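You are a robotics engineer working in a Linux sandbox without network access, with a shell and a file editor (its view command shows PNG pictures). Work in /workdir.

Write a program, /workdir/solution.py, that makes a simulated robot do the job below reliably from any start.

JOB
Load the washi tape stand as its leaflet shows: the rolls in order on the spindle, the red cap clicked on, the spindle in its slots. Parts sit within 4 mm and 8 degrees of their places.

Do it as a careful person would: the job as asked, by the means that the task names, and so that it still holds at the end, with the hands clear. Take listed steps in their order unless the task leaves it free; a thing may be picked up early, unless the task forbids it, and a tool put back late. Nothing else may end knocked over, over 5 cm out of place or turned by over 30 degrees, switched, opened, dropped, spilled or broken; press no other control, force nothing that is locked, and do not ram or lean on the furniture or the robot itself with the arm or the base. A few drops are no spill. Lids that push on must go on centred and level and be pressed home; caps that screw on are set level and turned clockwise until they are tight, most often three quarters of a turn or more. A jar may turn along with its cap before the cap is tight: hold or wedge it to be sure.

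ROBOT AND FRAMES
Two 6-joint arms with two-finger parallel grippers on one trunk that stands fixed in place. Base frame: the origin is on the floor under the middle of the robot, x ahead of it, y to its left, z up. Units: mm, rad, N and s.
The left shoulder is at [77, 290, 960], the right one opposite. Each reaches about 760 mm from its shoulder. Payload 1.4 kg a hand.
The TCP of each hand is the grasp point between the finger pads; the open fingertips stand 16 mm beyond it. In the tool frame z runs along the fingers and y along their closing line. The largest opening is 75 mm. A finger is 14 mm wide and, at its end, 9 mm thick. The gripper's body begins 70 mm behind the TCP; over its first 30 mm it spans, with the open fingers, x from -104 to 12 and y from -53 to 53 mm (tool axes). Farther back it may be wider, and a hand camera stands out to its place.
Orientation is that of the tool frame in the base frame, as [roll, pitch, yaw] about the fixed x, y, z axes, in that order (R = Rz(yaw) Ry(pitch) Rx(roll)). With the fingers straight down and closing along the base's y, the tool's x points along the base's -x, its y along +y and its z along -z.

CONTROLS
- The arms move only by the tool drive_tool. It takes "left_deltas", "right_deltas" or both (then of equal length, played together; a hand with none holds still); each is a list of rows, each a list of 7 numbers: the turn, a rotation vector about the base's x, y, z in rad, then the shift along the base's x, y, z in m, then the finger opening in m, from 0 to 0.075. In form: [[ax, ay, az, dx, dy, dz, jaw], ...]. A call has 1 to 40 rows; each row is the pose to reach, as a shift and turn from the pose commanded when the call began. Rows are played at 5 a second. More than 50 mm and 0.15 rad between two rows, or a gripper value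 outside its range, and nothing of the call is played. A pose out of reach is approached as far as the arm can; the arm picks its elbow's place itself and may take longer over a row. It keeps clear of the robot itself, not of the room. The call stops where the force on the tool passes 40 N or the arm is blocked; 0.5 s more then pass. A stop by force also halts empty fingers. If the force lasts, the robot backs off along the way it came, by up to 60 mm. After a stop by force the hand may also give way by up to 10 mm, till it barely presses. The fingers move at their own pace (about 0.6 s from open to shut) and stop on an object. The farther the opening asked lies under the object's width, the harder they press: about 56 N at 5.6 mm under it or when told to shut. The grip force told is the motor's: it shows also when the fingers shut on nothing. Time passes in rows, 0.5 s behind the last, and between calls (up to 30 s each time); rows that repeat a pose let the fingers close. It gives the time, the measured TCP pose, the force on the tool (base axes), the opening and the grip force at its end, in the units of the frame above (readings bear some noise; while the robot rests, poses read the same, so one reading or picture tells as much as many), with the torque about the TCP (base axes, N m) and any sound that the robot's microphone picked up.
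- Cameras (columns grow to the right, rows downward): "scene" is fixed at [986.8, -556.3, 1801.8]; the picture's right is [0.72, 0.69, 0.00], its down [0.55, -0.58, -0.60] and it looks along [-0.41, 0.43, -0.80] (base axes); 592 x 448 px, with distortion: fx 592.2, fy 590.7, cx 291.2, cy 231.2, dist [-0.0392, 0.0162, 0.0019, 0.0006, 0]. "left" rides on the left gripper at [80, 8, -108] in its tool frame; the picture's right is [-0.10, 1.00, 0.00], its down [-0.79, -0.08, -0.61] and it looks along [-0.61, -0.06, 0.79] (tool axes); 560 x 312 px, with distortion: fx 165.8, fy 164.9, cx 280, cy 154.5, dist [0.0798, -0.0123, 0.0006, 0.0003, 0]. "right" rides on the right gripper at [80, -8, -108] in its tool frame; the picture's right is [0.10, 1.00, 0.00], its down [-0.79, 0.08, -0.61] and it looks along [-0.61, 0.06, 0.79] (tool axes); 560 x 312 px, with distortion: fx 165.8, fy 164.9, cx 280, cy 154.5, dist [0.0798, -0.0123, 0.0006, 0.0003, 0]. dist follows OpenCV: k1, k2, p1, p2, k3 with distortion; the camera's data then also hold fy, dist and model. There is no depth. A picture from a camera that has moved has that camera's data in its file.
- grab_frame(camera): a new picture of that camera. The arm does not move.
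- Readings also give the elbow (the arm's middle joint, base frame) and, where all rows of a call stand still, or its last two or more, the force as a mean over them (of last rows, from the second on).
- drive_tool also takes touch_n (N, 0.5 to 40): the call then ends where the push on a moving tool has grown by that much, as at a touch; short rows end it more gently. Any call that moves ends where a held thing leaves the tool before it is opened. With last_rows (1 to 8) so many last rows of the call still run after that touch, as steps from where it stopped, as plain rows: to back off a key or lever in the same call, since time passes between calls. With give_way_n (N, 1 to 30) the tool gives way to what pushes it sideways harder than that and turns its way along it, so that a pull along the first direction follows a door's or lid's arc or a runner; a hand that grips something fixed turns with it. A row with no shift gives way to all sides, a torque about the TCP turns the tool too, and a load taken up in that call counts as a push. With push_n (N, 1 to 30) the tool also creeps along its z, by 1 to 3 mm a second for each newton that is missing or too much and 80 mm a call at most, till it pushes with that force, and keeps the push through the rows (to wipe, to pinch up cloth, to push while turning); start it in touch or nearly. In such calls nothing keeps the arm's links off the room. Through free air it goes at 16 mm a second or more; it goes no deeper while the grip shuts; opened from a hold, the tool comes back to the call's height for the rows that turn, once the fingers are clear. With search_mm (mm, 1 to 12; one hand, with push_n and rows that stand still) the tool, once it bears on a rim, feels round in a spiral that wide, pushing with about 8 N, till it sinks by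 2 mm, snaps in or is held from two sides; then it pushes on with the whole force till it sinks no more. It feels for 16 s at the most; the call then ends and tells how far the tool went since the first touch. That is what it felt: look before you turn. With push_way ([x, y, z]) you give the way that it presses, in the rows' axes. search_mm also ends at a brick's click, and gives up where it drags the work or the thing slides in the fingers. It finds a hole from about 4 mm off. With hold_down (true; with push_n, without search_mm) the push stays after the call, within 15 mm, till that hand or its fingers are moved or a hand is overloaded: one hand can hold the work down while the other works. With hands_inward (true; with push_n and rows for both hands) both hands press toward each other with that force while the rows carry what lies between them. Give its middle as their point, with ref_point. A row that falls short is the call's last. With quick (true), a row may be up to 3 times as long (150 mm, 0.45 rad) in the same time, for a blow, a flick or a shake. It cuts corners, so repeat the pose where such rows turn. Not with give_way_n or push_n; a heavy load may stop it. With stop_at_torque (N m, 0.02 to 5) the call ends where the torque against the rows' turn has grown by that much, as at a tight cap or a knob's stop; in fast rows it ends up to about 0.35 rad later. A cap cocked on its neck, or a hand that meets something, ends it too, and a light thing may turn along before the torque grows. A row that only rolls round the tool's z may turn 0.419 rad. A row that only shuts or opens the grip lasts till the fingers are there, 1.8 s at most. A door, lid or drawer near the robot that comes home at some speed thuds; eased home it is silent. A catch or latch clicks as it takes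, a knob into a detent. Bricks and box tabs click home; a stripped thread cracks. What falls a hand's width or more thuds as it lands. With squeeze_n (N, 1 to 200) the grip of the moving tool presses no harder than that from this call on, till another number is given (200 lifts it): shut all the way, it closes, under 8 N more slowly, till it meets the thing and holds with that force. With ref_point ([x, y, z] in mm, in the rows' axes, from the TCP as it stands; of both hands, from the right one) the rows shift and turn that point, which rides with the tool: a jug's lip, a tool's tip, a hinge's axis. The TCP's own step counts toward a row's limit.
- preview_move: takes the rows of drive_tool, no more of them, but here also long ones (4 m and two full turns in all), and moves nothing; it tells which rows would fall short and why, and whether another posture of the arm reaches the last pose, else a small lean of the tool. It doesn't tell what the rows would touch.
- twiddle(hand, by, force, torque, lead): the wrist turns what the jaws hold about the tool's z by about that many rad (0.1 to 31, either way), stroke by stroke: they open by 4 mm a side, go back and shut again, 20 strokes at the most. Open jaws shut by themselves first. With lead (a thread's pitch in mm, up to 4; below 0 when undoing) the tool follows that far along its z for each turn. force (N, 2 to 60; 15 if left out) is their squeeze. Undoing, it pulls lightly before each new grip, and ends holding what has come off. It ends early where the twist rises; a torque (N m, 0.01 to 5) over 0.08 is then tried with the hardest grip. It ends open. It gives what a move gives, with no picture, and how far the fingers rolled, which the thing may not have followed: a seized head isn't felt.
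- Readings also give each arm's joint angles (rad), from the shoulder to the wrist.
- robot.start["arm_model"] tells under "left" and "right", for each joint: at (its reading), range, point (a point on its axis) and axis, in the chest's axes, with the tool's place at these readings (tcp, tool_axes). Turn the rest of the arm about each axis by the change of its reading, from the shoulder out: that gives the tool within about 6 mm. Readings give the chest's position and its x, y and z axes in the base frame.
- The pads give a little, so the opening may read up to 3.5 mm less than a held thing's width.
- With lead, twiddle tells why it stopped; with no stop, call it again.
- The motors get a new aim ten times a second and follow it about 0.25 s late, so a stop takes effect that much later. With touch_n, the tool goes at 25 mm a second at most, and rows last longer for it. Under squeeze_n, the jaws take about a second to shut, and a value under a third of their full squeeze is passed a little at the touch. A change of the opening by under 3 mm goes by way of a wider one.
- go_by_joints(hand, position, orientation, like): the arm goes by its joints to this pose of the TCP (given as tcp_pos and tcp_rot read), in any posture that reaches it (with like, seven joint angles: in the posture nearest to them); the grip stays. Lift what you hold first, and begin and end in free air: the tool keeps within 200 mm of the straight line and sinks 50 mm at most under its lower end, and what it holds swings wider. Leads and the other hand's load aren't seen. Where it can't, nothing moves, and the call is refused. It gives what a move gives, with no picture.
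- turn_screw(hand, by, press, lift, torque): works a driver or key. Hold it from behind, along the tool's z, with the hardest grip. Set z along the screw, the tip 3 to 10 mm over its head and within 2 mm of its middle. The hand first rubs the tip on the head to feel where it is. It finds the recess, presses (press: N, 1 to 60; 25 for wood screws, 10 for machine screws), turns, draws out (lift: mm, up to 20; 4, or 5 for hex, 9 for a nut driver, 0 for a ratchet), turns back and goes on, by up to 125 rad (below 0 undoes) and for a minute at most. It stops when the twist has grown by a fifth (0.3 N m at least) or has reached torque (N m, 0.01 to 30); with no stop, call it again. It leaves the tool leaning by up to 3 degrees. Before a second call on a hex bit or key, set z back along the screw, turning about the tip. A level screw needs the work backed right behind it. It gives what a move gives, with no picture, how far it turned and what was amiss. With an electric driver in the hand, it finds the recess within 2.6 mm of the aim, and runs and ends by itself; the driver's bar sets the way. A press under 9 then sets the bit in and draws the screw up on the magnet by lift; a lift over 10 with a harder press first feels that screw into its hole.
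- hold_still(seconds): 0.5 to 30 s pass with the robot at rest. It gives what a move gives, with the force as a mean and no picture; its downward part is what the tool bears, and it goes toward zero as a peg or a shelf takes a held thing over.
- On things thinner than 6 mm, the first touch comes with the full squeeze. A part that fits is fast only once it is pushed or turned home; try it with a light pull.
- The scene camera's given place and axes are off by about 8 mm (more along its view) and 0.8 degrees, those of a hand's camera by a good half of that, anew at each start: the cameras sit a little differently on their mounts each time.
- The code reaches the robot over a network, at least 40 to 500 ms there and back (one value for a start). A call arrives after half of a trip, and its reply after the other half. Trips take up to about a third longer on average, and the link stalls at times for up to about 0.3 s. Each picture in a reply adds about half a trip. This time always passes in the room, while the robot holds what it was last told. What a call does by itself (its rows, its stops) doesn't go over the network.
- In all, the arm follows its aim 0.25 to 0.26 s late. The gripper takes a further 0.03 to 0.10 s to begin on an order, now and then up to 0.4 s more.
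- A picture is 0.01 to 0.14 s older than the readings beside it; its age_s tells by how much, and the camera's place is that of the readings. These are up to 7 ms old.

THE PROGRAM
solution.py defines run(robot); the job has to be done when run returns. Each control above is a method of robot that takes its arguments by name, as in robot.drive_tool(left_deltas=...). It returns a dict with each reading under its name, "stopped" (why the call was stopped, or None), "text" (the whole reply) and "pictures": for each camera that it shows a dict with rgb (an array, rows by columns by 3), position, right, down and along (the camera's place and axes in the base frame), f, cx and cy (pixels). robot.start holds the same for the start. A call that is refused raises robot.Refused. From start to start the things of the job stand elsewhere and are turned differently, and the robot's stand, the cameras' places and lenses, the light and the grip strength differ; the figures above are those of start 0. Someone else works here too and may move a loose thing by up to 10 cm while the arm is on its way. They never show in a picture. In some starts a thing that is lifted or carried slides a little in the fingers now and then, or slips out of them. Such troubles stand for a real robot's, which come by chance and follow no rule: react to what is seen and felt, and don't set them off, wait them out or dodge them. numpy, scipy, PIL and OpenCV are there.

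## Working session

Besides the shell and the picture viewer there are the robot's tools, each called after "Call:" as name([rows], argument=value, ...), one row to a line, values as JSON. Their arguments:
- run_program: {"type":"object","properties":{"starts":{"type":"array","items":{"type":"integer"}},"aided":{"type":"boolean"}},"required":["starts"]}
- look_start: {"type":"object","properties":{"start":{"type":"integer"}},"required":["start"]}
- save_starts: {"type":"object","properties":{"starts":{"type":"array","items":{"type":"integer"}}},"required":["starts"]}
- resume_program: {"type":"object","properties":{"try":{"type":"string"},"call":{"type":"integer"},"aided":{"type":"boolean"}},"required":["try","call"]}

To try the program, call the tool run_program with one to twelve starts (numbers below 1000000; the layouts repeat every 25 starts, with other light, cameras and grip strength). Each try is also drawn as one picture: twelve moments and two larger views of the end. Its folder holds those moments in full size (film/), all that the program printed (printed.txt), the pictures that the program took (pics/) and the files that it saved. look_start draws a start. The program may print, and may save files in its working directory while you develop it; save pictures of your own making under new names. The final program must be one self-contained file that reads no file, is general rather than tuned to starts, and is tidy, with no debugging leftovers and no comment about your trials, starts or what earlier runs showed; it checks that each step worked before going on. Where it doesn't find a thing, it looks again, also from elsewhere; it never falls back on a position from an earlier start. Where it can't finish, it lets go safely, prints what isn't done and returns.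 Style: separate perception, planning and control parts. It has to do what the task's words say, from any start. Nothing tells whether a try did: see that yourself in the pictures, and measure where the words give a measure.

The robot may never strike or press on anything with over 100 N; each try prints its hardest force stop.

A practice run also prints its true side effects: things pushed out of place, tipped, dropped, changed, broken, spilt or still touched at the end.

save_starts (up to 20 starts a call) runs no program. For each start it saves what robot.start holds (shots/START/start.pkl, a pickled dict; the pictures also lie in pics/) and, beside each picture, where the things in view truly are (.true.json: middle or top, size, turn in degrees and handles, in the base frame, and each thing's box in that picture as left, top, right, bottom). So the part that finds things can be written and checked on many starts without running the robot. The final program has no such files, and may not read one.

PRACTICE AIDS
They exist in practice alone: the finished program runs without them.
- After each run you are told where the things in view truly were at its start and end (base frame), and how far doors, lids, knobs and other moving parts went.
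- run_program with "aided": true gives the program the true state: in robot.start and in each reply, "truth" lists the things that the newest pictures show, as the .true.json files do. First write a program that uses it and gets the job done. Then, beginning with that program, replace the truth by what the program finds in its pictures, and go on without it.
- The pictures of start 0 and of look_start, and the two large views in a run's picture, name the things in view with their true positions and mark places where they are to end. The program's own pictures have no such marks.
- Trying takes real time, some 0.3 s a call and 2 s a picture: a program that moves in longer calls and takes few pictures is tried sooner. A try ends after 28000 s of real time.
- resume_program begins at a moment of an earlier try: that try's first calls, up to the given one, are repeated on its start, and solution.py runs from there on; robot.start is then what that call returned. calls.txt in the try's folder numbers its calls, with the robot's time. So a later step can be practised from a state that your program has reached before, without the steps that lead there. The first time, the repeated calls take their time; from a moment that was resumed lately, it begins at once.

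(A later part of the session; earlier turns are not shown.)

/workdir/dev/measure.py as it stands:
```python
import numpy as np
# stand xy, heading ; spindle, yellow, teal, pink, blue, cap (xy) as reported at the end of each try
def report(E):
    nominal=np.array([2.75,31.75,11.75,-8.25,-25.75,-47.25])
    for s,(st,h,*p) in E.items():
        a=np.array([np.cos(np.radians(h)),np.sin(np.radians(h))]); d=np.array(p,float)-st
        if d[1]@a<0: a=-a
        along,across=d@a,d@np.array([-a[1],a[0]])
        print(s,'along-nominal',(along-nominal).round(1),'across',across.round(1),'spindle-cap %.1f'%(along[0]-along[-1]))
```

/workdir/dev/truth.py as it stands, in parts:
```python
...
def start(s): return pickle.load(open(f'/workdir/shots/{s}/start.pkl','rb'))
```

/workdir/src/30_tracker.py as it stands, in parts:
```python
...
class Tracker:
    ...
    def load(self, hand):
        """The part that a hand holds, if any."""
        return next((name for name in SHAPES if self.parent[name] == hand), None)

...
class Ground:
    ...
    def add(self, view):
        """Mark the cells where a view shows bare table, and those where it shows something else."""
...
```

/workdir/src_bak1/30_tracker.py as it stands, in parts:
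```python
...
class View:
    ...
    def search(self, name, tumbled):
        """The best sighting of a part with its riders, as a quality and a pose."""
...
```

View /workdir/runs/031_start208/film.png

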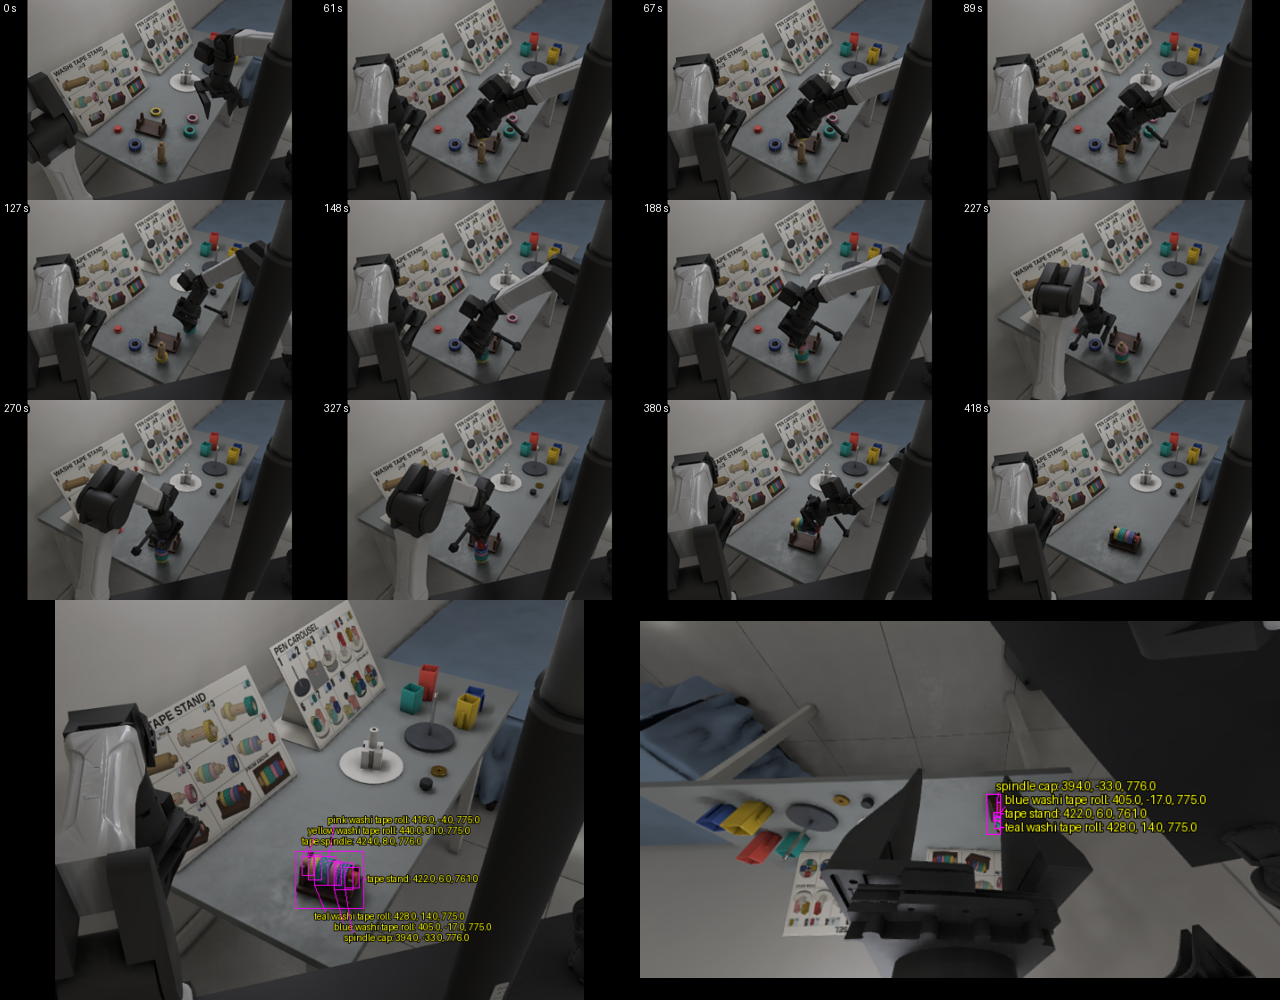

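View /workdir/runs/031_start207/film.png

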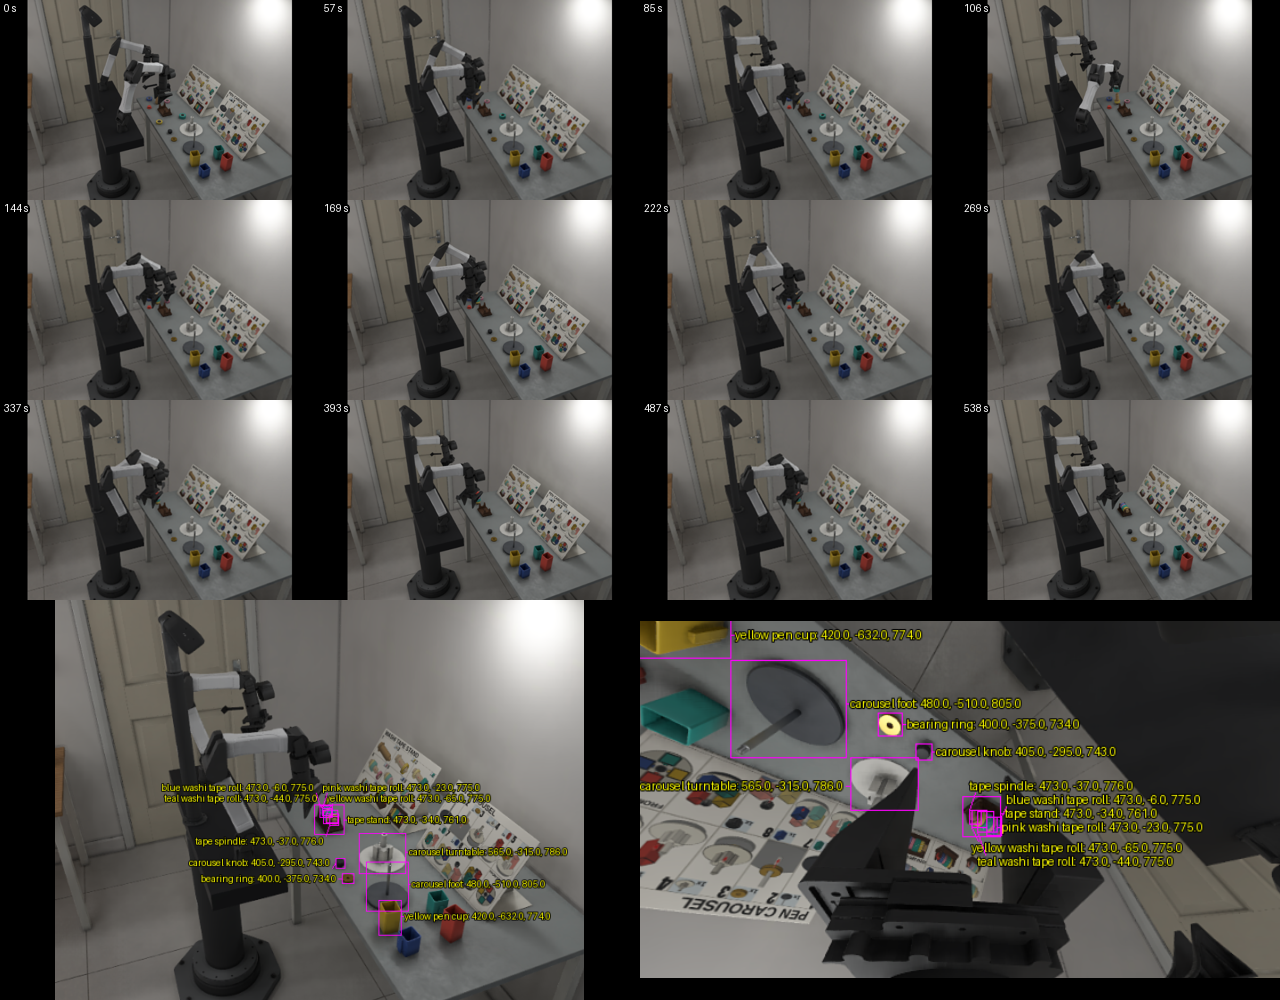

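Call:
run_program(starts=[212,213,214,215,216,217,218,219,220,221,222,223], aided=false)

```text
start 212: the program ran to its end; ended at 394 s after 176 calls; force stops 0; side effects: none; picture: runs/032_start212/film.png
truly, at the start (base frame, mm): tape stand middle [481.0, -42.0, 761.0], turned -45.0 degrees; tape spindle middle [371.0, 80.0, 783.0], turned 100.0 degrees; yellow washi tape roll middle [645.0, -55.0, 737.0], turned 106.0 degrees; teal washi tape roll middle [586.0, -116.0, 742.0], turned -157.0 degrees; pink washi tape roll middle [522.0, 184.0, 737.0], turned 108.0 degrees; blue washi tape roll middle [567.0, 78.0, 740.0], turned -30.0 degrees; spindle cap middle [444.0, -137.0, 739.0], turned -100.0 degrees; carousel knob middle [636.0, -276.0, 743.0], turned -45.0 degrees; bearing ring middle [689.0, -336.0, 734.0], turned -45.0 degrees; tape stand leaflet middle [734.0, 213.0, 863.0], turned -50.0 degrees
truly, at the end (base frame, mm): tape stand middle [481.0, -42.0, 761.0], turned -45.0 degrees; tape spindle middle [483.0, -45.0, 776.0], turned 45.0 degrees; yellow washi tape roll middle [503.0, -65.0, 775.0], turned 45.0 degrees; teal washi tape roll middle [489.0, -51.0, 775.0], turned 45.0 degrees; pink washi tape roll middle [474.0, -35.0, 775.0], turned 45.0 degrees; blue washi tape roll middle [461.0, -23.0, 775.0], turned -135.0 degrees; spindle cap middle [448.0, -9.0, 776.0], turned -135.0 degrees
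Done: the rolls and the cap are on the spindle, and it lies in the stand.

start 213: the program ran to its end; ended at 462 s after 204 calls; force stops 0; side effects: none; picture: runs/032_start213/film.png
truly, at the start (base frame, mm): tape stand middle [308.0, 32.0, 761.0], turned -85.0 degrees; tape spindle middle [526.0, 30.0, 783.0], turned -97.0 degrees; yellow washi tape roll middle [633.0, 98.0, 737.0], turned -147.0 degrees; teal washi tape roll middle [635.0, -82.0, 742.0], turned -8.0 degrees; pink washi tape roll middle [411.0, -119.0, 737.0], turned -110.0 degrees; blue washi tape roll middle [527.0, -99.0, 740.0], turned -22.0 degrees; spindle cap middle [432.0, 28.0, 739.0], turned 2.0 degrees; tape stand leaflet middle [547.0, 334.0, 863.0], turned 6.0 degrees
truly, at the end (base frame, mm): tape stand middle [308.0, 32.0, 761.0], turned -85.0 degrees; tape spindle middle [309.0, 30.0, 776.0], turned 5.0 degrees; yellow washi tape roll middle [311.0, 2.0, 775.0], turned -175.0 degrees; teal washi tape roll middle [310.0, 23.0, 775.0], turned 4.0 degrees; pink washi tape roll middle [308.0, 43.0, 775.0], turned 5.0 degrees; blue washi tape roll middle [306.0, 61.0, 775.0], turned 5.0 degrees; spindle cap middle [305.0, 80.0, 776.0], turned -175.0 degrees; tape stand leaflet middle [547.0, 334.0, 863.0], turned 6.0 degrees
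Setback: the left arm did not get there: the fingers won't come down round the cap
Done: the rolls and the cap are on the spindle, and it lies in the stand.

start 214: the program ran to its end; ended at 480 s after 201 calls; force stops 0; side effects: none; picture: runs/032_start214/film.png
truly, at the start (base frame, mm): tape stand middle [505.0, 150.0, 761.0], turned 22.0 degrees; tape spindle middle [622.0, 316.0, 783.0], turned 165.0 degrees; yellow washi tape roll middle [406.0, -131.0, 737.0], turned -48.0 degrees; teal washi tape roll middle [380.0, 244.0, 742.0], turned -125.0 degrees; pink washi tape roll middle [467.0, 37.0, 737.0], turned 175.0 degrees; blue washi tape roll middle [602.0, -24.0, 740.0], turned -28.0 degrees; spindle cap middle [387.0, 170.0, 739.0], turned -171.0 degrees; carousel knob middle [405.0, -195.0, 743.0], turned -90.0 degrees; bearing ring middle [400.0, -275.0, 734.0], turned -90.0 degrees; carousel turntable middle [565.0, -215.0, 786.0], turned -70.0 degrees; carousel foot middle [480.0, -410.0, 805.0], turned -90.0 degrees
truly, at the end (base frame, mm): tape stand middle [505.0, 150.0, 761.0], turned 22.0 degrees; tape spindle middle [507.0, 151.0, 776.0], turned -68.0 degrees; yellow washi tape roll middle [532.0, 162.0, 775.0], turned -67.0 degrees; teal washi tape roll middle [514.0, 153.0, 775.0], turned 113.0 degrees; pink washi tape roll middle [494.0, 146.0, 775.0], turned 113.0 degrees; blue washi tape roll middle [478.0, 139.0, 775.0], turned -67.0 degrees; spindle cap middle [461.0, 132.0, 776.0], turned 113.0 degrees; bearing ring middle [400.0, -275.0, 734.0], turned -90.0 degrees; carousel knob middle [405.0, -195.0, 743.0], turned -90.0 degrees; yellow pen cup middle [420.0, -532.0, 774.0], turned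 -98.0 degrees; carousel foot middle [480.0, -410.0, 805.0], turned -90.0 degrees; carousel turntable middle [565.0, -215.0, 786.0], turned -70.0 degrees
Setback: the pink moved
Done: the rolls and the cap are on the spindle, and it lies in the stand.

start 215: the program ran to its end; ended at 734 s after 286 calls; force stops 0; side effects: none; picture: runs/032_start215/film.png
truly, at the start (base frame, mm): tape stand middle [464.0, 35.0, 761.0], turned 110.0 degrees; tape spindle middle [588.0, 113.0, 783.0], turned 54.0 degrees; yellow washi tape roll middle [578.0, -52.0, 737.0], turned -132.0 degrees; teal washi tape roll middle [545.0, -183.0, 742.0], turned 41.0 degrees; pink washi tape roll middle [338.0, 2.0, 737.0], turned -50.0 degrees; blue washi tape roll middle [655.0, -7.0, 740.0], turned -171.0 degrees; spindle cap middle [495.0, 200.0, 739.0], turned -64.0 degrees; tape stand leaflet middle [707.0, 222.0, 863.0], turned -45.0 degrees
truly, at the end (base frame, mm): tape stand middle [464.0, 35.0, 761.0], turned 110.0 degrees; tape spindle middle [465.0, 33.0, 776.0], turned 20.0 degrees; yellow washi tape roll middle [474.0, 7.0, 775.0], turned -160.0 degrees; teal washi tape roll middle [466.0, 27.0, 775.0], turned -160.0 degrees; pink washi tape roll middle [460.0, 46.0, 775.0], turned 20.0 degrees; blue washi tape roll middle [454.0, 63.0, 775.0], turned -160.0 degrees; spindle cap middle [448.0, 81.0, 776.0], turned 19.0 degrees
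Setback: the yellow did not go over the spindle
Setback: the left arm did not get there: stopped in row 27 (left hand): the held thing left the tool; the commanded pose is now the measured one
Setback: the left arm did not get there: the fingers won't come down round the spindle
Done: the rolls and the cap are on the spindle, and it lies in the stand.

start 216: the program ran to its end; ended at 405 s after 160 calls; force stops 0; side effects: none; picture: runs/032_start216/film.png
truly, at the start (base frame, mm): tape stand middle [596.0, 31.0, 761.0], turned 178.0 degrees; tape spindle middle [394.0, 75.0, 783.0], turned 89.0 degrees; yellow washi tape roll middle [347.0, -34.0, 737.0], turned -29.0 degrees; teal washi tape roll middle [468.0, -60.0, 742.0], turned 36.0 degrees; pink washi tape roll middle [497.0, 112.0, 737.0], turned 148.0 degrees; blue washi tape roll middle [362.0, 155.0, 740.0], turned 146.0 degrees; spindle cap middle [278.0, 80.0, 739.0], turned -86.0 degrees
truly, at the end (base frame, mm): tape stand middle [596.0, 31.0, 761.0], turned 178.0 degrees; tape spindle middle [598.0, 32.0, 776.0], turned 88.0 degrees; yellow washi tape roll middle [626.0, 31.0, 775.0], turned -92.0 degrees; teal washi tape roll middle [605.0, 32.0, 775.0], turned 88.0 degrees; pink washi tape roll middle [584.0, 32.0, 775.0], turned 88.0 degrees; blue washi tape roll middle [566.0, 33.0, 775.0], turned 88.0 degrees; spindle cap middle [547.0, 34.0, 776.0], turned -92.0 degrees
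Done: the rolls and the cap are on the spindle, and it lies in the stand.

start 217: the program ran to its end; ended at 552 s after 245 calls; force stops 0; side effects: none; picture: runs/032_start217/film.png
truly, at the start (base frame, mm): tape stand middle [376.0, 173.0, 761.0], turned 1.0 degrees; tape spindle middle [501.0, -54.0, 783.0], turned -54.0 degrees; yellow washi tape roll middle [358.0, 16.0, 737.0], turned -175.0 degrees; teal washi tape roll middle [300.0, -179.0, 742.0], turned -61.0 degrees; pink washi tape roll middle [432.0, 26.0, 737.0], turned 0.0 degrees; blue washi tape roll middle [391.0, -88.0, 740.0], turned -146.0 degrees; spindle cap middle [495.0, -165.0, 739.0], turned 153.0 degrees; carousel knob middle [305.0, -295.0, 743.0], turned -90.0 degrees; carousel turntable middle [465.0, -315.0, 786.0], turned -70.0 degrees; bearing ring middle [300.0, -375.0, 734.0], turned -90.0 degrees; tape stand leaflet middle [705.0, -43.0, 863.0], turned -96.0 degrees; carousel foot middle [380.0, -510.0, 805.0], turned -90.0 degrees
truly, at the end (base frame, mm): tape stand middle [376.0, 173.0, 761.0], turned 1.0 degrees; tape spindle middle [381.0, 172.0, 776.0], turned -89.0 degrees; yellow washi tape roll middle [409.0, 173.0, 775.0], turned 91.0 degrees; teal washi tape roll middle [388.0, 173.0, 775.0], turned -89.0 degrees; pink washi tape roll middle [367.0, 172.0, 775.0], turned -89.0 degrees; blue washi tape roll middle [349.0, 172.0, 775.0], turned 91.0 degrees; spindle cap middle [330.0, 172.0, 776.0], turned 91.0 degrees; carousel knob middle [305.0, -295.0, 743.0], turned -90.0 degrees; bearing ring middle [300.0, -375.0, 734.0], turned -90.0 degrees; carousel turntable middle [465.0, -315.0, 786.0], turned -70.0 degrees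; carousel foot middle [380.0, -510.0, 805.0], turned -90.0 degrees
Setback: the yellow moved
Setback: the spindle did not go into the slots
Setback: the spindle did not go into the slots
Done: the rolls and the cap are on the spindle, and it lies in the stand.

start 218: the program ran to its end; ended at 298 s after 150 calls; force stops 0; side effects: none; picture: runs/032_start218/film.png
truly, at the start (base frame, mm): tape stand middle [576.0, 117.0, 761.0], turned -74.0 degrees; tape spindle middle [372.0, 315.0, 783.0], turned -68.0 degrees; yellow washi tape roll middle [558.0, 288.0, 737.0], turned -34.0 degrees; teal washi tape roll middle [571.0, -84.0, 742.0], turned 152.0 degrees; pink washi tape roll middle [475.0, 64.0, 737.0], turned 146.0 degrees; blue washi tape roll middle [503.0, 352.0, 740.0], turned 1.0 degrees; spindle cap middle [449.0, 234.0, 739.0], turned 31.0 degrees; carousel knob middle [636.0, -134.0, 743.0], turned -45.0 degrees
truly, at the end (base frame, mm): tape stand middle [576.0, 117.0, 761.0], turned -74.0 degrees; tape spindle middle [578.0, 113.0, 776.0], turned -164.0 degrees; yellow washi tape roll middle [586.0, 86.0, 775.0], turned 16.0 degrees; teal washi tape roll middle [580.0, 107.0, 775.0], turned -164.0 degrees; pink washi tape roll middle [574.0, 126.0, 775.0], turned -164.0 degrees; blue washi tape roll middle [569.0, 143.0, 775.0], turned 16.0 degrees; spindle cap middle [564.0, 162.0, 776.0], turned 16.0 degrees
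Done: the rolls and the cap are on the spindle, and it lies in the stand.

start 219: the program ran to its end; ended at 382 s after 189 calls; force stops 0; side effects: none; picture: runs/032_start219/film.png
truly, at the start (base frame, mm): tape stand middle [353.0, -72.0, 761.0], turned 101.0 degrees; tape spindle middle [335.0, 90.0, 783.0], turned -40.0 degrees; yellow washi tape roll middle [473.0, -115.0, 737.0], turned 157.0 degrees; teal washi tape roll middle [599.0, -61.0, 742.0], turned -26.0 degrees; pink washi tape roll middle [660.0, 80.0, 737.0], turned 98.0 degrees; blue washi tape roll middle [466.0, 2.0, 740.0], turned -97.0 degrees; spindle cap middle [539.0, 73.0, 739.0], turned -94.0 degrees; tape stand leaflet middle [565.0, 320.0, 863.0], turned 4.0 degrees
truly, at the end (base frame, mm): tape stand middle [353.0, -72.0, 761.0], turned 101.0 degrees; tape spindle middle [353.0, -76.0, 776.0], turned 11.0 degrees; yellow washi tape roll middle [358.0, -103.0, 775.0], turned -169.0 degrees; teal washi tape roll middle [354.0, -82.0, 775.0], turned 11.0 degrees; pink washi tape roll middle [351.0, -62.0, 775.0], turned -169.0 degrees; blue washi tape roll middle [347.0, -45.0, 775.0], turned 11.0 degrees; spindle cap middle [344.0, -26.0, 776.0], turned 11.0 degrees; tape stand leaflet middle [565.0, 320.0, 863.0], turned 4.0 degrees
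Setback: the right arm did not get there: stopped in row 10 (right hand): the held thing left the tool; the commanded pose is now the measured one
Done: the rolls and the cap are on the spindle, and it lies in the stand.

start 220: the program ran to its end; ended at 659 s after 288 calls; force stops 0; side effects: none; picture: runs/032_start220/film.png
truly, at the start (base frame, mm): tape stand middle [568.0, -116.0, 761.0], turned 48.0 degrees; tape spindle middle [334.0, -30.0, 783.0], turned -159.0 degrees; yellow washi tape roll middle [514.0, -235.0, 737.0], turned 118.0 degrees; teal washi tape roll middle [693.0, -52.0, 742.0], turned 111.0 degrees; pink washi tape roll middle [447.0, -19.0, 737.0], turned -86.0 degrees; blue washi tape roll middle [390.0, -93.0, 740.0], turned -9.0 degrees; spindle cap middle [547.0, 94.0, 739.0], turned 128.0 degrees
truly, at the end (base frame, mm): tape stand middle [574.0, -120.0, 761.0], turned 43.0 degrees; tape spindle middle [576.0, -119.0, 776.0], turned 133.0 degrees; yellow washi tape roll middle [596.0, -100.0, 775.0], turned 133.0 degrees; teal washi tape roll middle [581.0, -114.0, 775.0], turned 133.0 degrees; pink washi tape roll middle [565.0, -128.0, 775.0], turned 133.0 degrees; blue washi tape roll middle [553.0, -140.0, 775.0], turned -47.0 degrees; spindle cap middle [539.0, -153.0, 776.0], turned -47.0 degrees
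Setback: the left arm did not get there: the fingers won't come down round the teal
Setback: the left arm did not get there: the fingers won't come down round the teal
Done: the rolls and the cap are on the spindle, and it lies in the stand.

start 221: the program ran to its end; ended at 357 s after 160 calls; force stops 0; side effects: none; picture: runs/032_start221/film.png
truly, at the start (base frame, mm): tape stand middle [543.0, -34.0, 761.0], turned 135.0 degrees; tape spindle middle [349.0, 76.0, 783.0], turned 157.0 degrees; yellow washi tape roll middle [471.0, 202.0, 737.0], turned -163.0 degrees; teal washi tape roll middle [399.0, -68.0, 742.0], turned 125.0 degrees; pink washi tape roll middle [539.0, 136.0, 737.0], turned 160.0 degrees; blue washi tape roll middle [653.0, -9.0, 740.0], turned -118.0 degrees; spindle cap middle [434.0, 59.0, 739.0], turned 123.0 degrees; tape stand leaflet middle [699.0, 208.0, 863.0], turned -45.0 degrees; carousel knob middle [636.0, -276.0, 743.0], turned -45.0 degrees
truly, at the end (base frame, mm): tape stand middle [543.0, -34.0, 761.0], turned 135.0 degrees; tape spindle middle [545.0, -36.0, 776.0], turned -135.0 degrees; yellow washi tape roll middle [565.0, -56.0, 775.0], turned -135.0 degrees; teal washi tape roll middle [551.0, -42.0, 775.0], turned -136.0 degrees; pink washi tape roll middle [536.0, -27.0, 775.0], turned -135.0 degrees; blue washi tape roll middle [524.0, -14.0, 775.0], turned 44.0 degrees; spindle cap middle [510.0, 0.0, 776.0], turned -136.0 degrees
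Done: the rolls and the cap are on the spindle, and it lies in the stand.

start 222: the program ran to its end; ended at 418 s after 202 calls; force stops 0; side effects: none; picture: runs/032_start222/film.png
truly, at the start (base frame, mm): tape stand middle [518.0, 82.0, 761.0], turned 49.0 degrees; tape spindle middle [519.0, -80.0, 783.0], turned 33.0 degrees; yellow washi tape roll middle [373.0, 117.0, 737.0], turned -132.0 degrees; teal washi tape roll middle [417.0, 28.0, 742.0], turned -18.0 degrees; pink washi tape roll middle [408.0, 246.0, 737.0], turned 110.0 degrees; blue washi tape roll middle [314.0, 211.0, 740.0], turned 45.0 degrees; spindle cap middle [264.0, 126.0, 739.0], turned 18.0 degrees; tape stand leaflet middle [722.0, 281.0, 863.0], turned -42.0 degrees; carousel knob middle [601.0, -170.0, 743.0], turned -45.0 degrees; bearing ring middle [654.0, -230.0, 734.0], turned -45.0 degrees
truly, at the end (base frame, mm): tape stand middle [519.0, 82.0, 761.0], turned 49.0 degrees; tape spindle middle [520.0, 84.0, 776.0], turned -41.0 degrees; yellow washi tape roll middle [539.0, 105.0, 775.0], turned 139.0 degrees; teal washi tape roll middle [525.0, 89.0, 775.0], turned 139.0 degrees; pink washi tape roll middle [511.0, 74.0, 775.0], turned -41.0 degrees; blue washi tape roll middle [500.0, 61.0, 775.0], turned -41.0 degrees; spindle cap middle [487.0, 46.0, 776.0], turned -41.0 degrees
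Setback: the pink did not go over the spindle
Done: the rolls and the cap are on the spindle, and it lies in the stand.

start 223: the program ran to its end; ended at 399 s after 181 calls; force stops 0; side effects: none; picture: runs/032_start223/film.png
truly, at the start (base frame, mm): tape stand middle [416.0, -27.0, 761.0], turned 130.0 degrees; tape spindle middle [594.0, -15.0, 783.0], turned -93.0 degrees; yellow washi tape roll middle [608.0, 110.0, 737.0], turned 4.0 degrees; teal washi tape roll middle [508.0, -221.0, 742.0], turned -97.0 degrees; pink washi tape roll middle [529.0, 70.0, 737.0], turned 166.0 degrees; blue washi tape roll middle [545.0, -134.0, 740.0], turned -37.0 degrees; spindle cap middle [323.0, 109.0, 739.0], turned 127.0 degrees; tape stand leaflet middle [704.0, 220.0, 863.0], turned -45.0 degrees
truly, at the end (base frame, mm): tape stand middle [416.0, -27.0, 761.0], turned 130.0 degrees; tape spindle middle [418.0, -30.0, 776.0], turned -140.0 degrees; yellow washi tape roll middle [436.0, -52.0, 775.0], turned -140.0 degrees; teal washi tape roll middle [422.0, -36.0, 775.0], turned -139.0 degrees; pink washi tape roll middle [409.0, -19.0, 775.0], turned 40.0 degrees; blue washi tape roll middle [397.0, -7.0, 775.0], turned -140.0 degrees; spindle cap middle [385.0, 8.0, 776.0], turned 40.0 degrees
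Done: the rolls and the cap are on the spindle, and it lies in the stand.
```

```bash
cd /workdir; python3 - <<'EOF'
import sys; sys.path.insert(0,'dev')
from measure import report
report({
212:((481,-42),-45,(483,-45),(503,-65),(489,-51),(474,-35),(461,-23),(448,-9)),
213:((308,32),-85,(309,30),(311,2),(310,23),(308,43),(306,61),(305,80)),
214:((505,150),22,(507,151),(532,162),(514,153),(494,146),(478,139),(461,132)),
215:((464,35),110,(465,33),(474,7),(466,27),(460,46),(454,63),(448,81)),
216:((596,31),178,(598,32),(626,31),(605,32),(584,32),(566,33),(547,34)),
217:((376,173),1,(381,172),(409,173),(388,173),(367,172),(349,172),(330,172)),
218:((576,117),-74,(578,113),(586,86),(580,107),(574,126),(569,143),(564,162)),
219:((353,-72),101,(353,-76),(358,-103),(354,-82),(351,-62),(347,-45),(344,-26)),
220:((574,-120),43,(576,-119),(596,-100),(581,-114),(565,-128),(553,-140),(539,-153)),
221:((543,-34),135,(545,-36),(565,-56),(551,-42),(536,-27),(524,-14),(510,0)),
222:((519,82),49,(520,84),(539,105),(525,89),(511,74),(500,61),(487,46)),
223:((416,-27),130,(418,-30),(436,-52),(422,-36),(409,-19),(397,-7),(385,8))})
EOF
ls runs/032_start220/pics | wc -l; head -12 runs/032_start220/calls.txt | cut -c1-200; grep -ci snap runs/03[12]_*/calls.txt
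```

```text
212 along-nominal [ 0.8  0.1  0.3 -1.6 -1.8  0.6] across [-0.7 -0.7 -0.7  0.  -0.7  0. ] spindle-cap 50.2
213 along-nominal [-0.7 -1.6 -2.6 -2.7 -3.3 -0.8] across [0.8 0.4 1.2 1.  0.5 1.2] spindle-cap 50.2
214 along-nominal [-0.5 -2.2 -2.3 -3.4 -3.4 -0.3] across [ 0.2  1.  -0.6  0.4 -0.1 -0.2] spindle-cap 49.8
215 along-nominal [-0.5 -2.  -3.5 -3.5 -4.  -1.4] across [ 0.3 -0.2 -0.9  0.   0.2  0.7] spindle-cap 50.9
216 along-nominal [-0.8 -1.8 -2.8 -3.8 -4.3 -1.8] across [1.1 1.  1.3 0.6 1.  1.3] spindle-cap 51.0
217 along-nominal [ 2.2  1.2  0.2 -0.8 -1.3  1.2] across [-1.1 -0.6 -0.2 -0.8 -0.5 -0.2] spindle-cap 51.0
218 along-nominal [ 1.6  0.8 -1.  -1.  -1.2  0.7] across [0.8 1.1 1.1 0.6 0.4 0.9] spindle-cap 51.0
219 along-nominal [ 1.2 -0.4 -1.7 -1.9 -1.9  0.4] across [-0.8 -1.  -0.9 -0.1 -0.7 -0.1] spindle-cap 50.8
220 along-nominal [-0.6 -2.  -2.5 -3.8 -3.2 -0.9] across [-0.6 -0.4 -0.4  0.3 -0.3 -0.3] spindle-cap 50.2
221 along-nominal [ 0.1 -0.6 -0.4 -1.6 -1.8 -0.1] across [ 0.   0.   0.  -0.   0.7  0.7] spindle-cap 50.2
222 along-nominal [-0.6 -1.3 -2.5 -3.  -2.6 -0.9] across [ 0.6 -0.   0.1  0.8  0.6  0.5] spindle-cap 50.3
223 along-nominal [ 0.8  0.3 -1.  -2.4 -1.8  0.5] across [-0.4 -0.7 -1.2 -0.2 -1.7 -1.2] spindle-cap 50.3
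214
1 34.4 s drive_tool
2 38.6 s drive_tool
3 38.9 s grab_frame
4 41.7 s drive_tool
5 42.0 s grab_frame
6 44.7 s drive_tool
7 44.9 s grab_frame
8 47.4 s drive_tool
9 49.0 s drive_tool
10 49.2 s grab_frame
11 52.0 s drive_tool
12 54.1 s drive_tool
runs/031_start200/calls.txt:0
runs/031_start201/calls.txt:0
runs/031_start202/calls.txt:0
runs/031_start203/calls.txt:0
runs/031_start204/calls.txt:0
runs/031_start205/calls.txt:0
runs/031_start206/calls.txt:0
runs/031_start207/calls.txt:0
runs/031_start208/calls.txt:0
runs/031_start209/calls.txt:0
runs/031_start210/calls.txt:0
runs/031_start211/calls.txt:0
runs/032_start212/calls.txt:0
runs/032_start213/calls.txt:0
runs/032_start214/calls.txt:0
runs/032_start215/calls.txt:0
runs/032_start216/calls.txt:0
runs/032_start217/calls.txt:0
runs/032_start218/calls.txt:0
runs/032_start219/calls.txt:0
runs/032_start220/calls.txt:0
runs/032_start221/calls.txt:0
runs/032_start222/calls.txt:0
runs/032_start223/calls.txt:0
```

View /workdir/runs/032_start220/film.png

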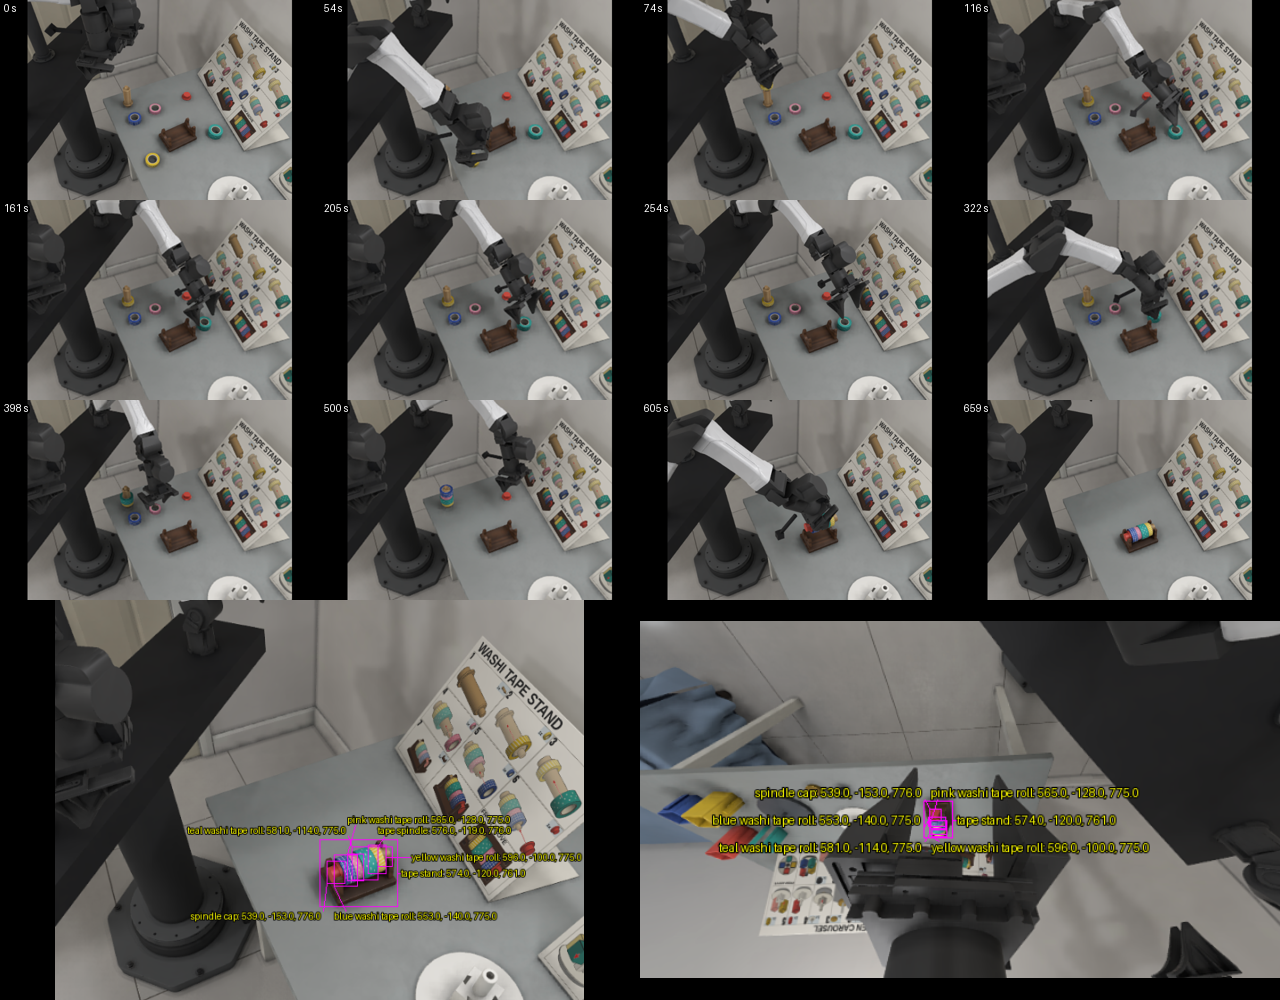

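```bash
cd /workdir; python3 - <<'EOF'
import pickle
L=pickle.load(open('runs/005_start0/log.pkl','rb'))
print(len(L)); print([(i,l[0]) for i,l in enumerate(L) if l[2].get('pictures')])
EOF
ls pics | head -50; ls runs | head -30; cat shots/0/pics/000_scene.true.json | python3 -c "
import json,sys
d=json.load(sys.stdin)
for t in (d if isinstance(d,list) else d.get('things',d)): print(t)"
```

```text
109
[(1, 'L'), (3, 'L'), (5, 'L'), (7, 'L'), (10, 'aboveblue'), (12, 'aboveblue2'), (14, 'aboveblue tilt'), (16, 'above stand'), (18, 'above stand'), (20, 'above stand'), (22, 'above stand'), (24, 'spindle'), (26, 'spindle'), (28, 'spindle'), (30, 'cap'), (32, 'cap'), (34, 'cap'), (35, '')]
a.png
002_start1
004_start0
005_start0
006_start0
007_start25
008_start16
009_start12
009_start16
009_start3
009_start7
010_start3
011_start12
011_start16
011_start23
011_start24
011_start3
011_start7
012_start23
013_start0
014_start23
015_start23
016_start23
017_start0
017_start23
018_start7
018_start9
019_start1
019_start10
019_start11
019_start14
{'name': 'tape stand', 'centre': [509.0, -90.0, 761.0], 'size': [116.0, 80.0, 62.0], 'yaw': 178.0, 'tilt': 0, 'foot_top_z': [730.0, 792.0], 'box': [238, 231, 301, 295]}
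{'name': 'tape spindle', 'centre': [476.0, 54.0, 783.0], 'size': [40.0, 40.0, 107.0], 'yaw': 178.0, 'tilt': 0, 'foot_top_z': [730.0, 837.0], 'box': [295, 190, 312, 226]}
{'name': 'yellow washi tape roll', 'centre': [597.0, 11.0, 737.0], 'size': [47.0, 47.0, 15.0], 'yaw': -17.0, 'tilt': 0, 'foot_top_z': [730.0, 745.0], 'box': [320, 251, 343, 273]}
{'name': 'teal washi tape roll', 'centre': [689.0, -110.0, 742.0], 'size': [51.0, 51.0, 25.0], 'yaw': 11.0, 'tilt': 0, 'foot_top_z': [730.0, 755.0], 'box': [313, 309, 340, 338]}
{'name': 'pink washi tape roll', 'centre': [342.0, 104.0, 737.0], 'size': [45.0, 45.0, 15.0], 'yaw': -126.0, 'tilt': 0, 'foot_top_z': [730.0, 745.0], 'box': [267, 168, 286, 186]}
{'name': 'blue washi tape roll', 'centre': [374.0, -152.0, 740.0], 'size': [49.0, 49.0, 20.0], 'yaw': 57.0, 'tilt': 0, 'foot_top_z': [730.0, 750.0], 'box': [194, 236, 218, 260]}
{'name': 'spindle cap', 'centre': [367.0, -20.0, 739.0], 'size': [39.0, 39.0, 18.0], 'yaw': 53.0, 'tilt': 0, 'foot_top_z': [730.0, 748.0], 'box': [239, 205, 256, 221]}
{'name': 'tape stand leaflet', 'centre': [588.0, 284.0, 863.0], 'size': [420.0, 193.0, 265.0], 'yaw': -11.0, 'tilt': 0, 'foot_top_z': [730.0, 995.0], 'box': [318, 46, 523, 272]}
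```

View /workdir/start0/pics/000_scene.png

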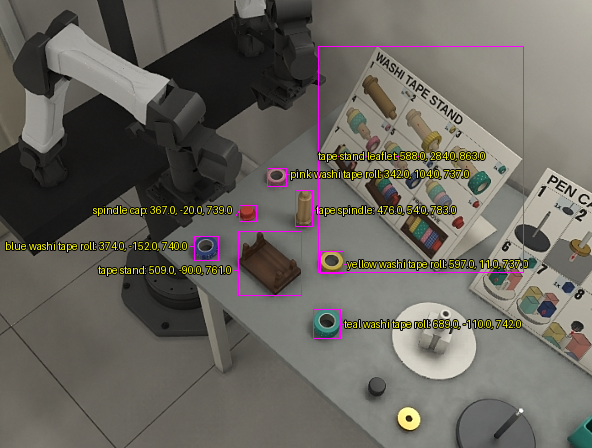

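```bash
cd /workdir; python3 - <<'EOF'
import pickle,cv2,numpy as np
L=pickle.load(open('runs/005_start0/log.pkl','rb'))
ims=[]
for i in (1,3,5,7):
    for c,p in L[i][2]['pictures'].items():
        a=np.asarray(p['rgb'])
        if a.ndim<3: a=cv2.imdecode(a,1)
        print(i,c,a.shape,p['position']); ims.append(a[...,::-1])
cv2.imwrite('/tmp/leaf.png',np.vstack([np.hstack(ims[:2]),np.hstack(ims[2:4])]))
EOF
```

```text
1 left (312, 560, 3) [264.3 194.4 962.5]
3 left (312, 560, 3) [311.4 178.5 912.3]
5 left (312, 560, 3) [294.6 192.2 847.3]
7 left (312, 560, 3) [324.4 176.6 878.2]
```

View /tmp/leaf.png

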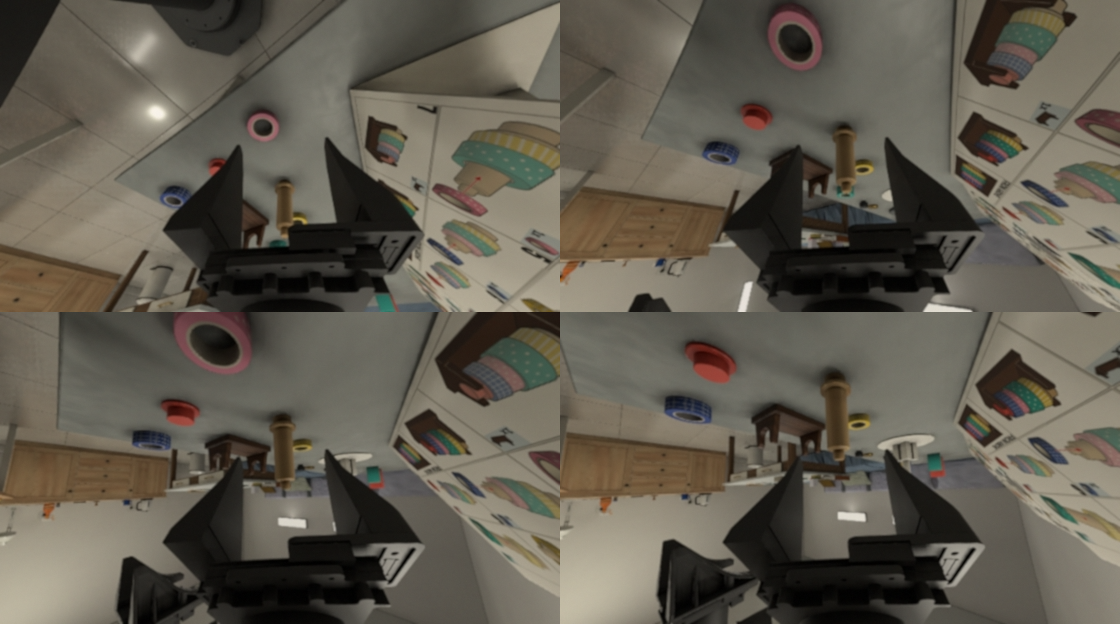

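```bash
cd /workdir; ls runs/032_start220/pics | head -4; cat runs/032_start220/pics/$(ls runs/032_start220/pics | grep json | sed -n 5p); cat > dev/leaf.py <<'EOF'
import json,glob,re,numpy as np,cv2
from scipy.spatial.transform import Rotation as R
LEAF={}
for s in range(30):
    for f in glob.glob(f'/workdir/shots/{s}/pics/*.true.json'):
        d=json.load(open(f))
        for t in (d if isinstance(d,list) else d.get('things')):
            if t['name']=='tape stand leaflet': LEAF[s%25]=(np.array(t['centre']),t['yaw'])
def frame(l):
    c,y=LEAF[l]; r=R.from_euler('z',y,degrees=True).as_matrix()
    o=np.array([c[0],c[1],730])+r@[0,-96,0]; u=r@[1,0,0]; v=r@np.array([0,96,265])/np.hypot(96,265)
    return o,u,v,np.cross(u,v)
def project(j,P):
    A=np.array([j['right'],j['down'],j['along']]); q=(P-j['position'])@A.T
    K=np.array([[j['f'],0,j['cx']],[0,j.get('fy',j['f']),j['cy']],[0,0,1]])
    return cv2.projectPoints(q.reshape(-1,3),np.zeros(3),np.zeros(3),K,np.array(j['dist'],float))[0].reshape(P.shape[:-1]+(2,)),q[...,2]
if __name__=='__main__':
    C=[]
    for f in glob.glob('/workdir/runs/0[23]*/pics/*.json'):
        if 'true' in f or 'scene' in f: continue
        l=int(re.search(r'start(\d+)',f)[1])%25
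        if l not in LEAF: continue
        o,u,v,n=frame(l); p=o+135*u+45*v; j=json.load(open(f)); d=np.array(j['position'])-p
        if d@n<20 or -(d@j['along'])/np.linalg.norm(d)<0.55: continue
        px,z=project(j,np.array([p-50*u,p+50*u,p-25*v,p+25*v]))
        if px.min()<5 or px[:,0].max()>555 or px[:,1].max()>150+100*(np.abs(px[:,0]-280).min()>110): continue
        C.append((np.linalg.norm(px[0]-px[1])*min(1,np.linalg.norm(px[2]-px[3])/30),f,l))
    C.sort(reverse=True); ims=[]; seen=set()
    for sc,f,l in C:
        r=f.split('/')[3]
        if r in seen: continue
        seen.add(r); print(round(sc),f)
        o,u,v,n=frame(l); a,b=np.meshgrid(np.arange(55,225,.5),np.arange(100,-10,-.5))
        px,_=project(json.load(open(f)),o+a[...,None]*u+b[...,None]*v)
        ims.append(cv2.remap(cv2.imread(f[:-4]+'png'),px.astype('f4'),None,cv2.INTER_CUBIC))
        if len(ims)==12: break
    cv2.imwrite('/tmp/leaf.png',np.vstack([np.hstack(ims[i:i+4]) for i in (0,4,8)]))
EOF
OMP_NUM_THREADS=1 python3 dev/leaf.py
```

```text
000_left.json
000_left.png
000_right.json
000_right.png
{"position": [394.5, -255.9, 831.6], "right": [-0.169, 0.9854, -0.0224], "down": [0.4273, 0.0937, 0.8992], "along": [0.8882, 0.1425, -0.4368], "f": 165.8, "cx": 280.0, "cy": 154.5, "fy": 164.9, "dist": [0.0798, -0.0123, 0.0006, 0.0003, 0], "model": "radial", "age_s": 0.107}179 /workdir/runs/032_start217/pics/132_right.json
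152 /workdir/runs/029_start117/pics/161_right.json
143 /workdir/runs/030_start129/pics/007_right.json
136 /workdir/runs/031_start211/pics/024_left.json
115 /workdir/runs/029_start110/pics/031_left.json
110 /workdir/runs/032_start221/pics/185_left.json
107 /workdir/runs/031_start210/pics/010_left.json
106 /workdir/runs/030_start123/pics/079_left.json
100 /workdir/runs/029_start100/pics/041_right.json
99 /workdir/runs/031_start200/pics/050_right.json
98 /workdir/runs/030_start125/pics/036_right.json
87 /workdir/runs/030_start121/pics/184_left.json
```

View /tmp/leaf.png

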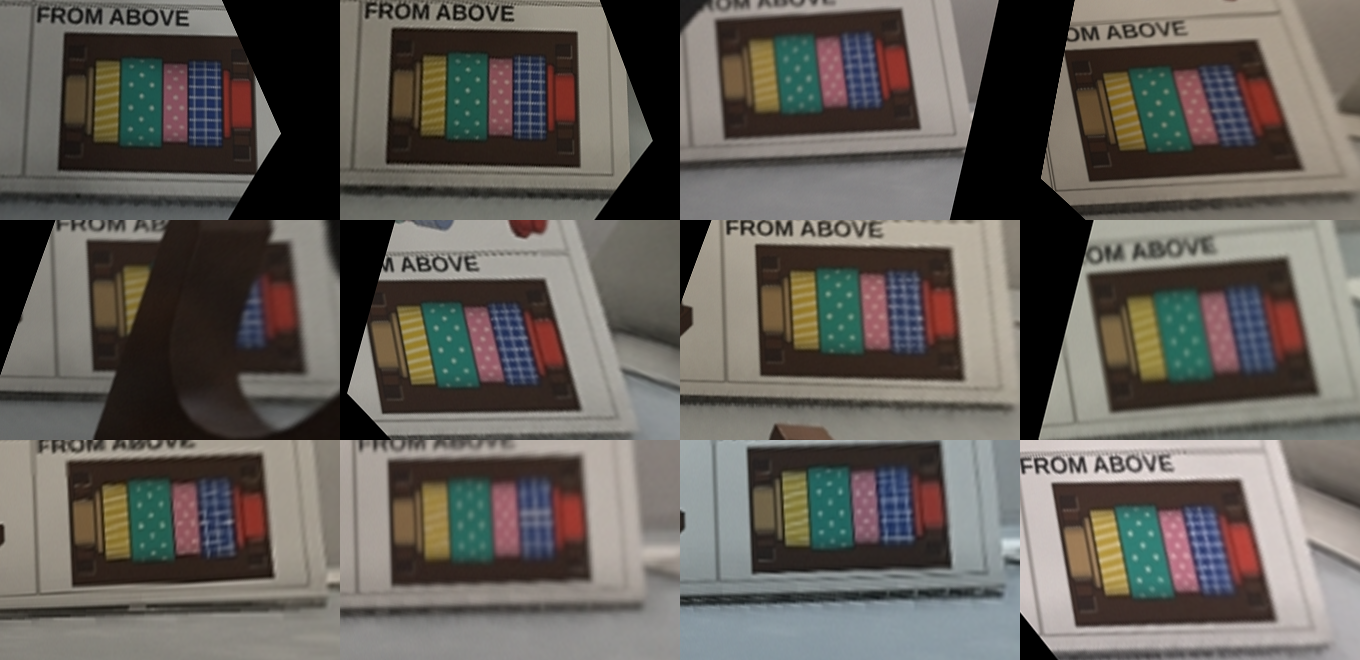

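```bash
cd /workdir; cat > dev/leaf2.py <<'EOF'
from leaf import *
from scipy.optimize import least_squares
from scipy.ndimage import map_coordinates
S=8
def rect(f,l,corners):
    o,u,v,n=frame(l); j=json.load(open(f)); im=cv2.imread(f[:-4]+'png')
    X,Y=np.meshgrid(np.arange(-66*S,66*S+1)/S,np.arange(-48*S,48*S+1)/S)
    model=np.array([(-58,-40),(58,-40),(58,40),(-58,40)],'f4')
    H=cv2.getPerspectiveTransform(model,np.array(corners,'f4'))
    for it in range(4):
        q=cv2.perspectiveTransform(np.dstack([X,Y]),H); a,b=55+q[...,0]/2,100-q[...,1]/2
        px,_=project(j,o+a[...,None]*u+b[...,None]*v)
        out=cv2.remap(im.astype('f4'),px.astype('f4'),None,cv2.INTER_CUBIC)
        if it==3: return out
        g=out.mean(2); L=[]
        for axis,sg in ((1,-1),(0,1),(1,1),(0,-1)):
            pts=[]
            for t in (np.r_[-36:-20:2,22:38:2] if axis==0 else np.arange(-50,51,4)):
                e=(58,40)[axis]; s=np.arange(e-3,e+3,1/S)
                pr=g[(48+t)*S-8:(48+t)*S+9,np.round((66+sg*s)*S).astype(int)].mean(0) if axis==0 else g[np.round((48+sg*s)*S).astype(int),(66+t)*S-8:(66+t)*S+9].mean(1)
                d=np.maximum(np.diff(pr),0)**2; c=((s[1:]-.5/S)*d).sum()/d.sum()
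                pts.append((sg*c,t) if axis==0 else (t,sg*c))
            vx,vy,x0,y0=cv2.fitLine(np.array(pts,'f4'),cv2.DIST_HUBER,0,.01,.01).ravel()
            L.append(np.cross([x0,y0,1],[x0+vx,y0+vy,1]))
        C=np.array([np.cross(L[i-1],L[i]) for i in range(4)]); C=C[:,:2]/C[:,2:]
        H=H@cv2.getPerspectiveTransform(model,C.astype('f4'))
A=rect('/workdir/runs/029_start117/pics/161_right.json',17,[(52,29),(243,34),(242,167),(47,163)])
B=rect('/workdir/runs/031_start210/pics/010_left.json',10,[(76,24),(283,30),(286,160),(81,155)])
C=rect('/workdir/runs/032_start217/pics/132_right.json',17,[(64,33),(257,36),(256,174),(58,169)])
ims=[]
for o in (A,C):
    o=np.clip(o*1.9,0,255).astype('u1')[18*S:78*S].copy()
    for x in range(-60,61,5):
        cv2.line(o,((66+x)*S,0),((66+x)*S,25 if x%10==0 else 12),(0,255,255),1)
        if x%10==0: cv2.putText(o,str(x),((66+x)*S-14,40),0,.45,(0,255,255),1)
    ims.append(o)
cv2.imwrite('/tmp/leaf.png',np.vstack(ims))
x=np.arange(-66*S,66*S+1)/S
for o in (A,B,C):
    p=o[(48-12)*S:(48+12)*S].mean(0).max(1)
    print([round(x[i],1) for i in range(8,len(p)-8) if p[i]==p[i-8:i+9].min() and min(p[max(0,i-20):i].max(),p[i:i+20].max())-p[i]>4])
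EOF
cd dev; OMP_NUM_THREADS=1 python3 leaf2.py | sed 's/np.float64//g'
```

```text
[(-56.8), (-42.6), (-38.5), (-22.8), (-6.6), (2.4), (8.2), (12.0), (17.9), (22.9), (29.5), (37.9), (42.9), (56.4)]
[]
[]/workdir/dev/leaf2.py:21: RuntimeWarning: invalid value encountered in scalar divide
  d=np.maximum(np.diff(pr),0)**2; c=((s[1:]-.5/S)*d).sum()/d.sum()
/workdir/dev/leaf2.py:25: RuntimeWarning: invalid value encountered in divide
  C=np.array([np.cross(L[i-1],L[i]) for i in range(4)]); C=C[:,:2]/C[:,2:]
```

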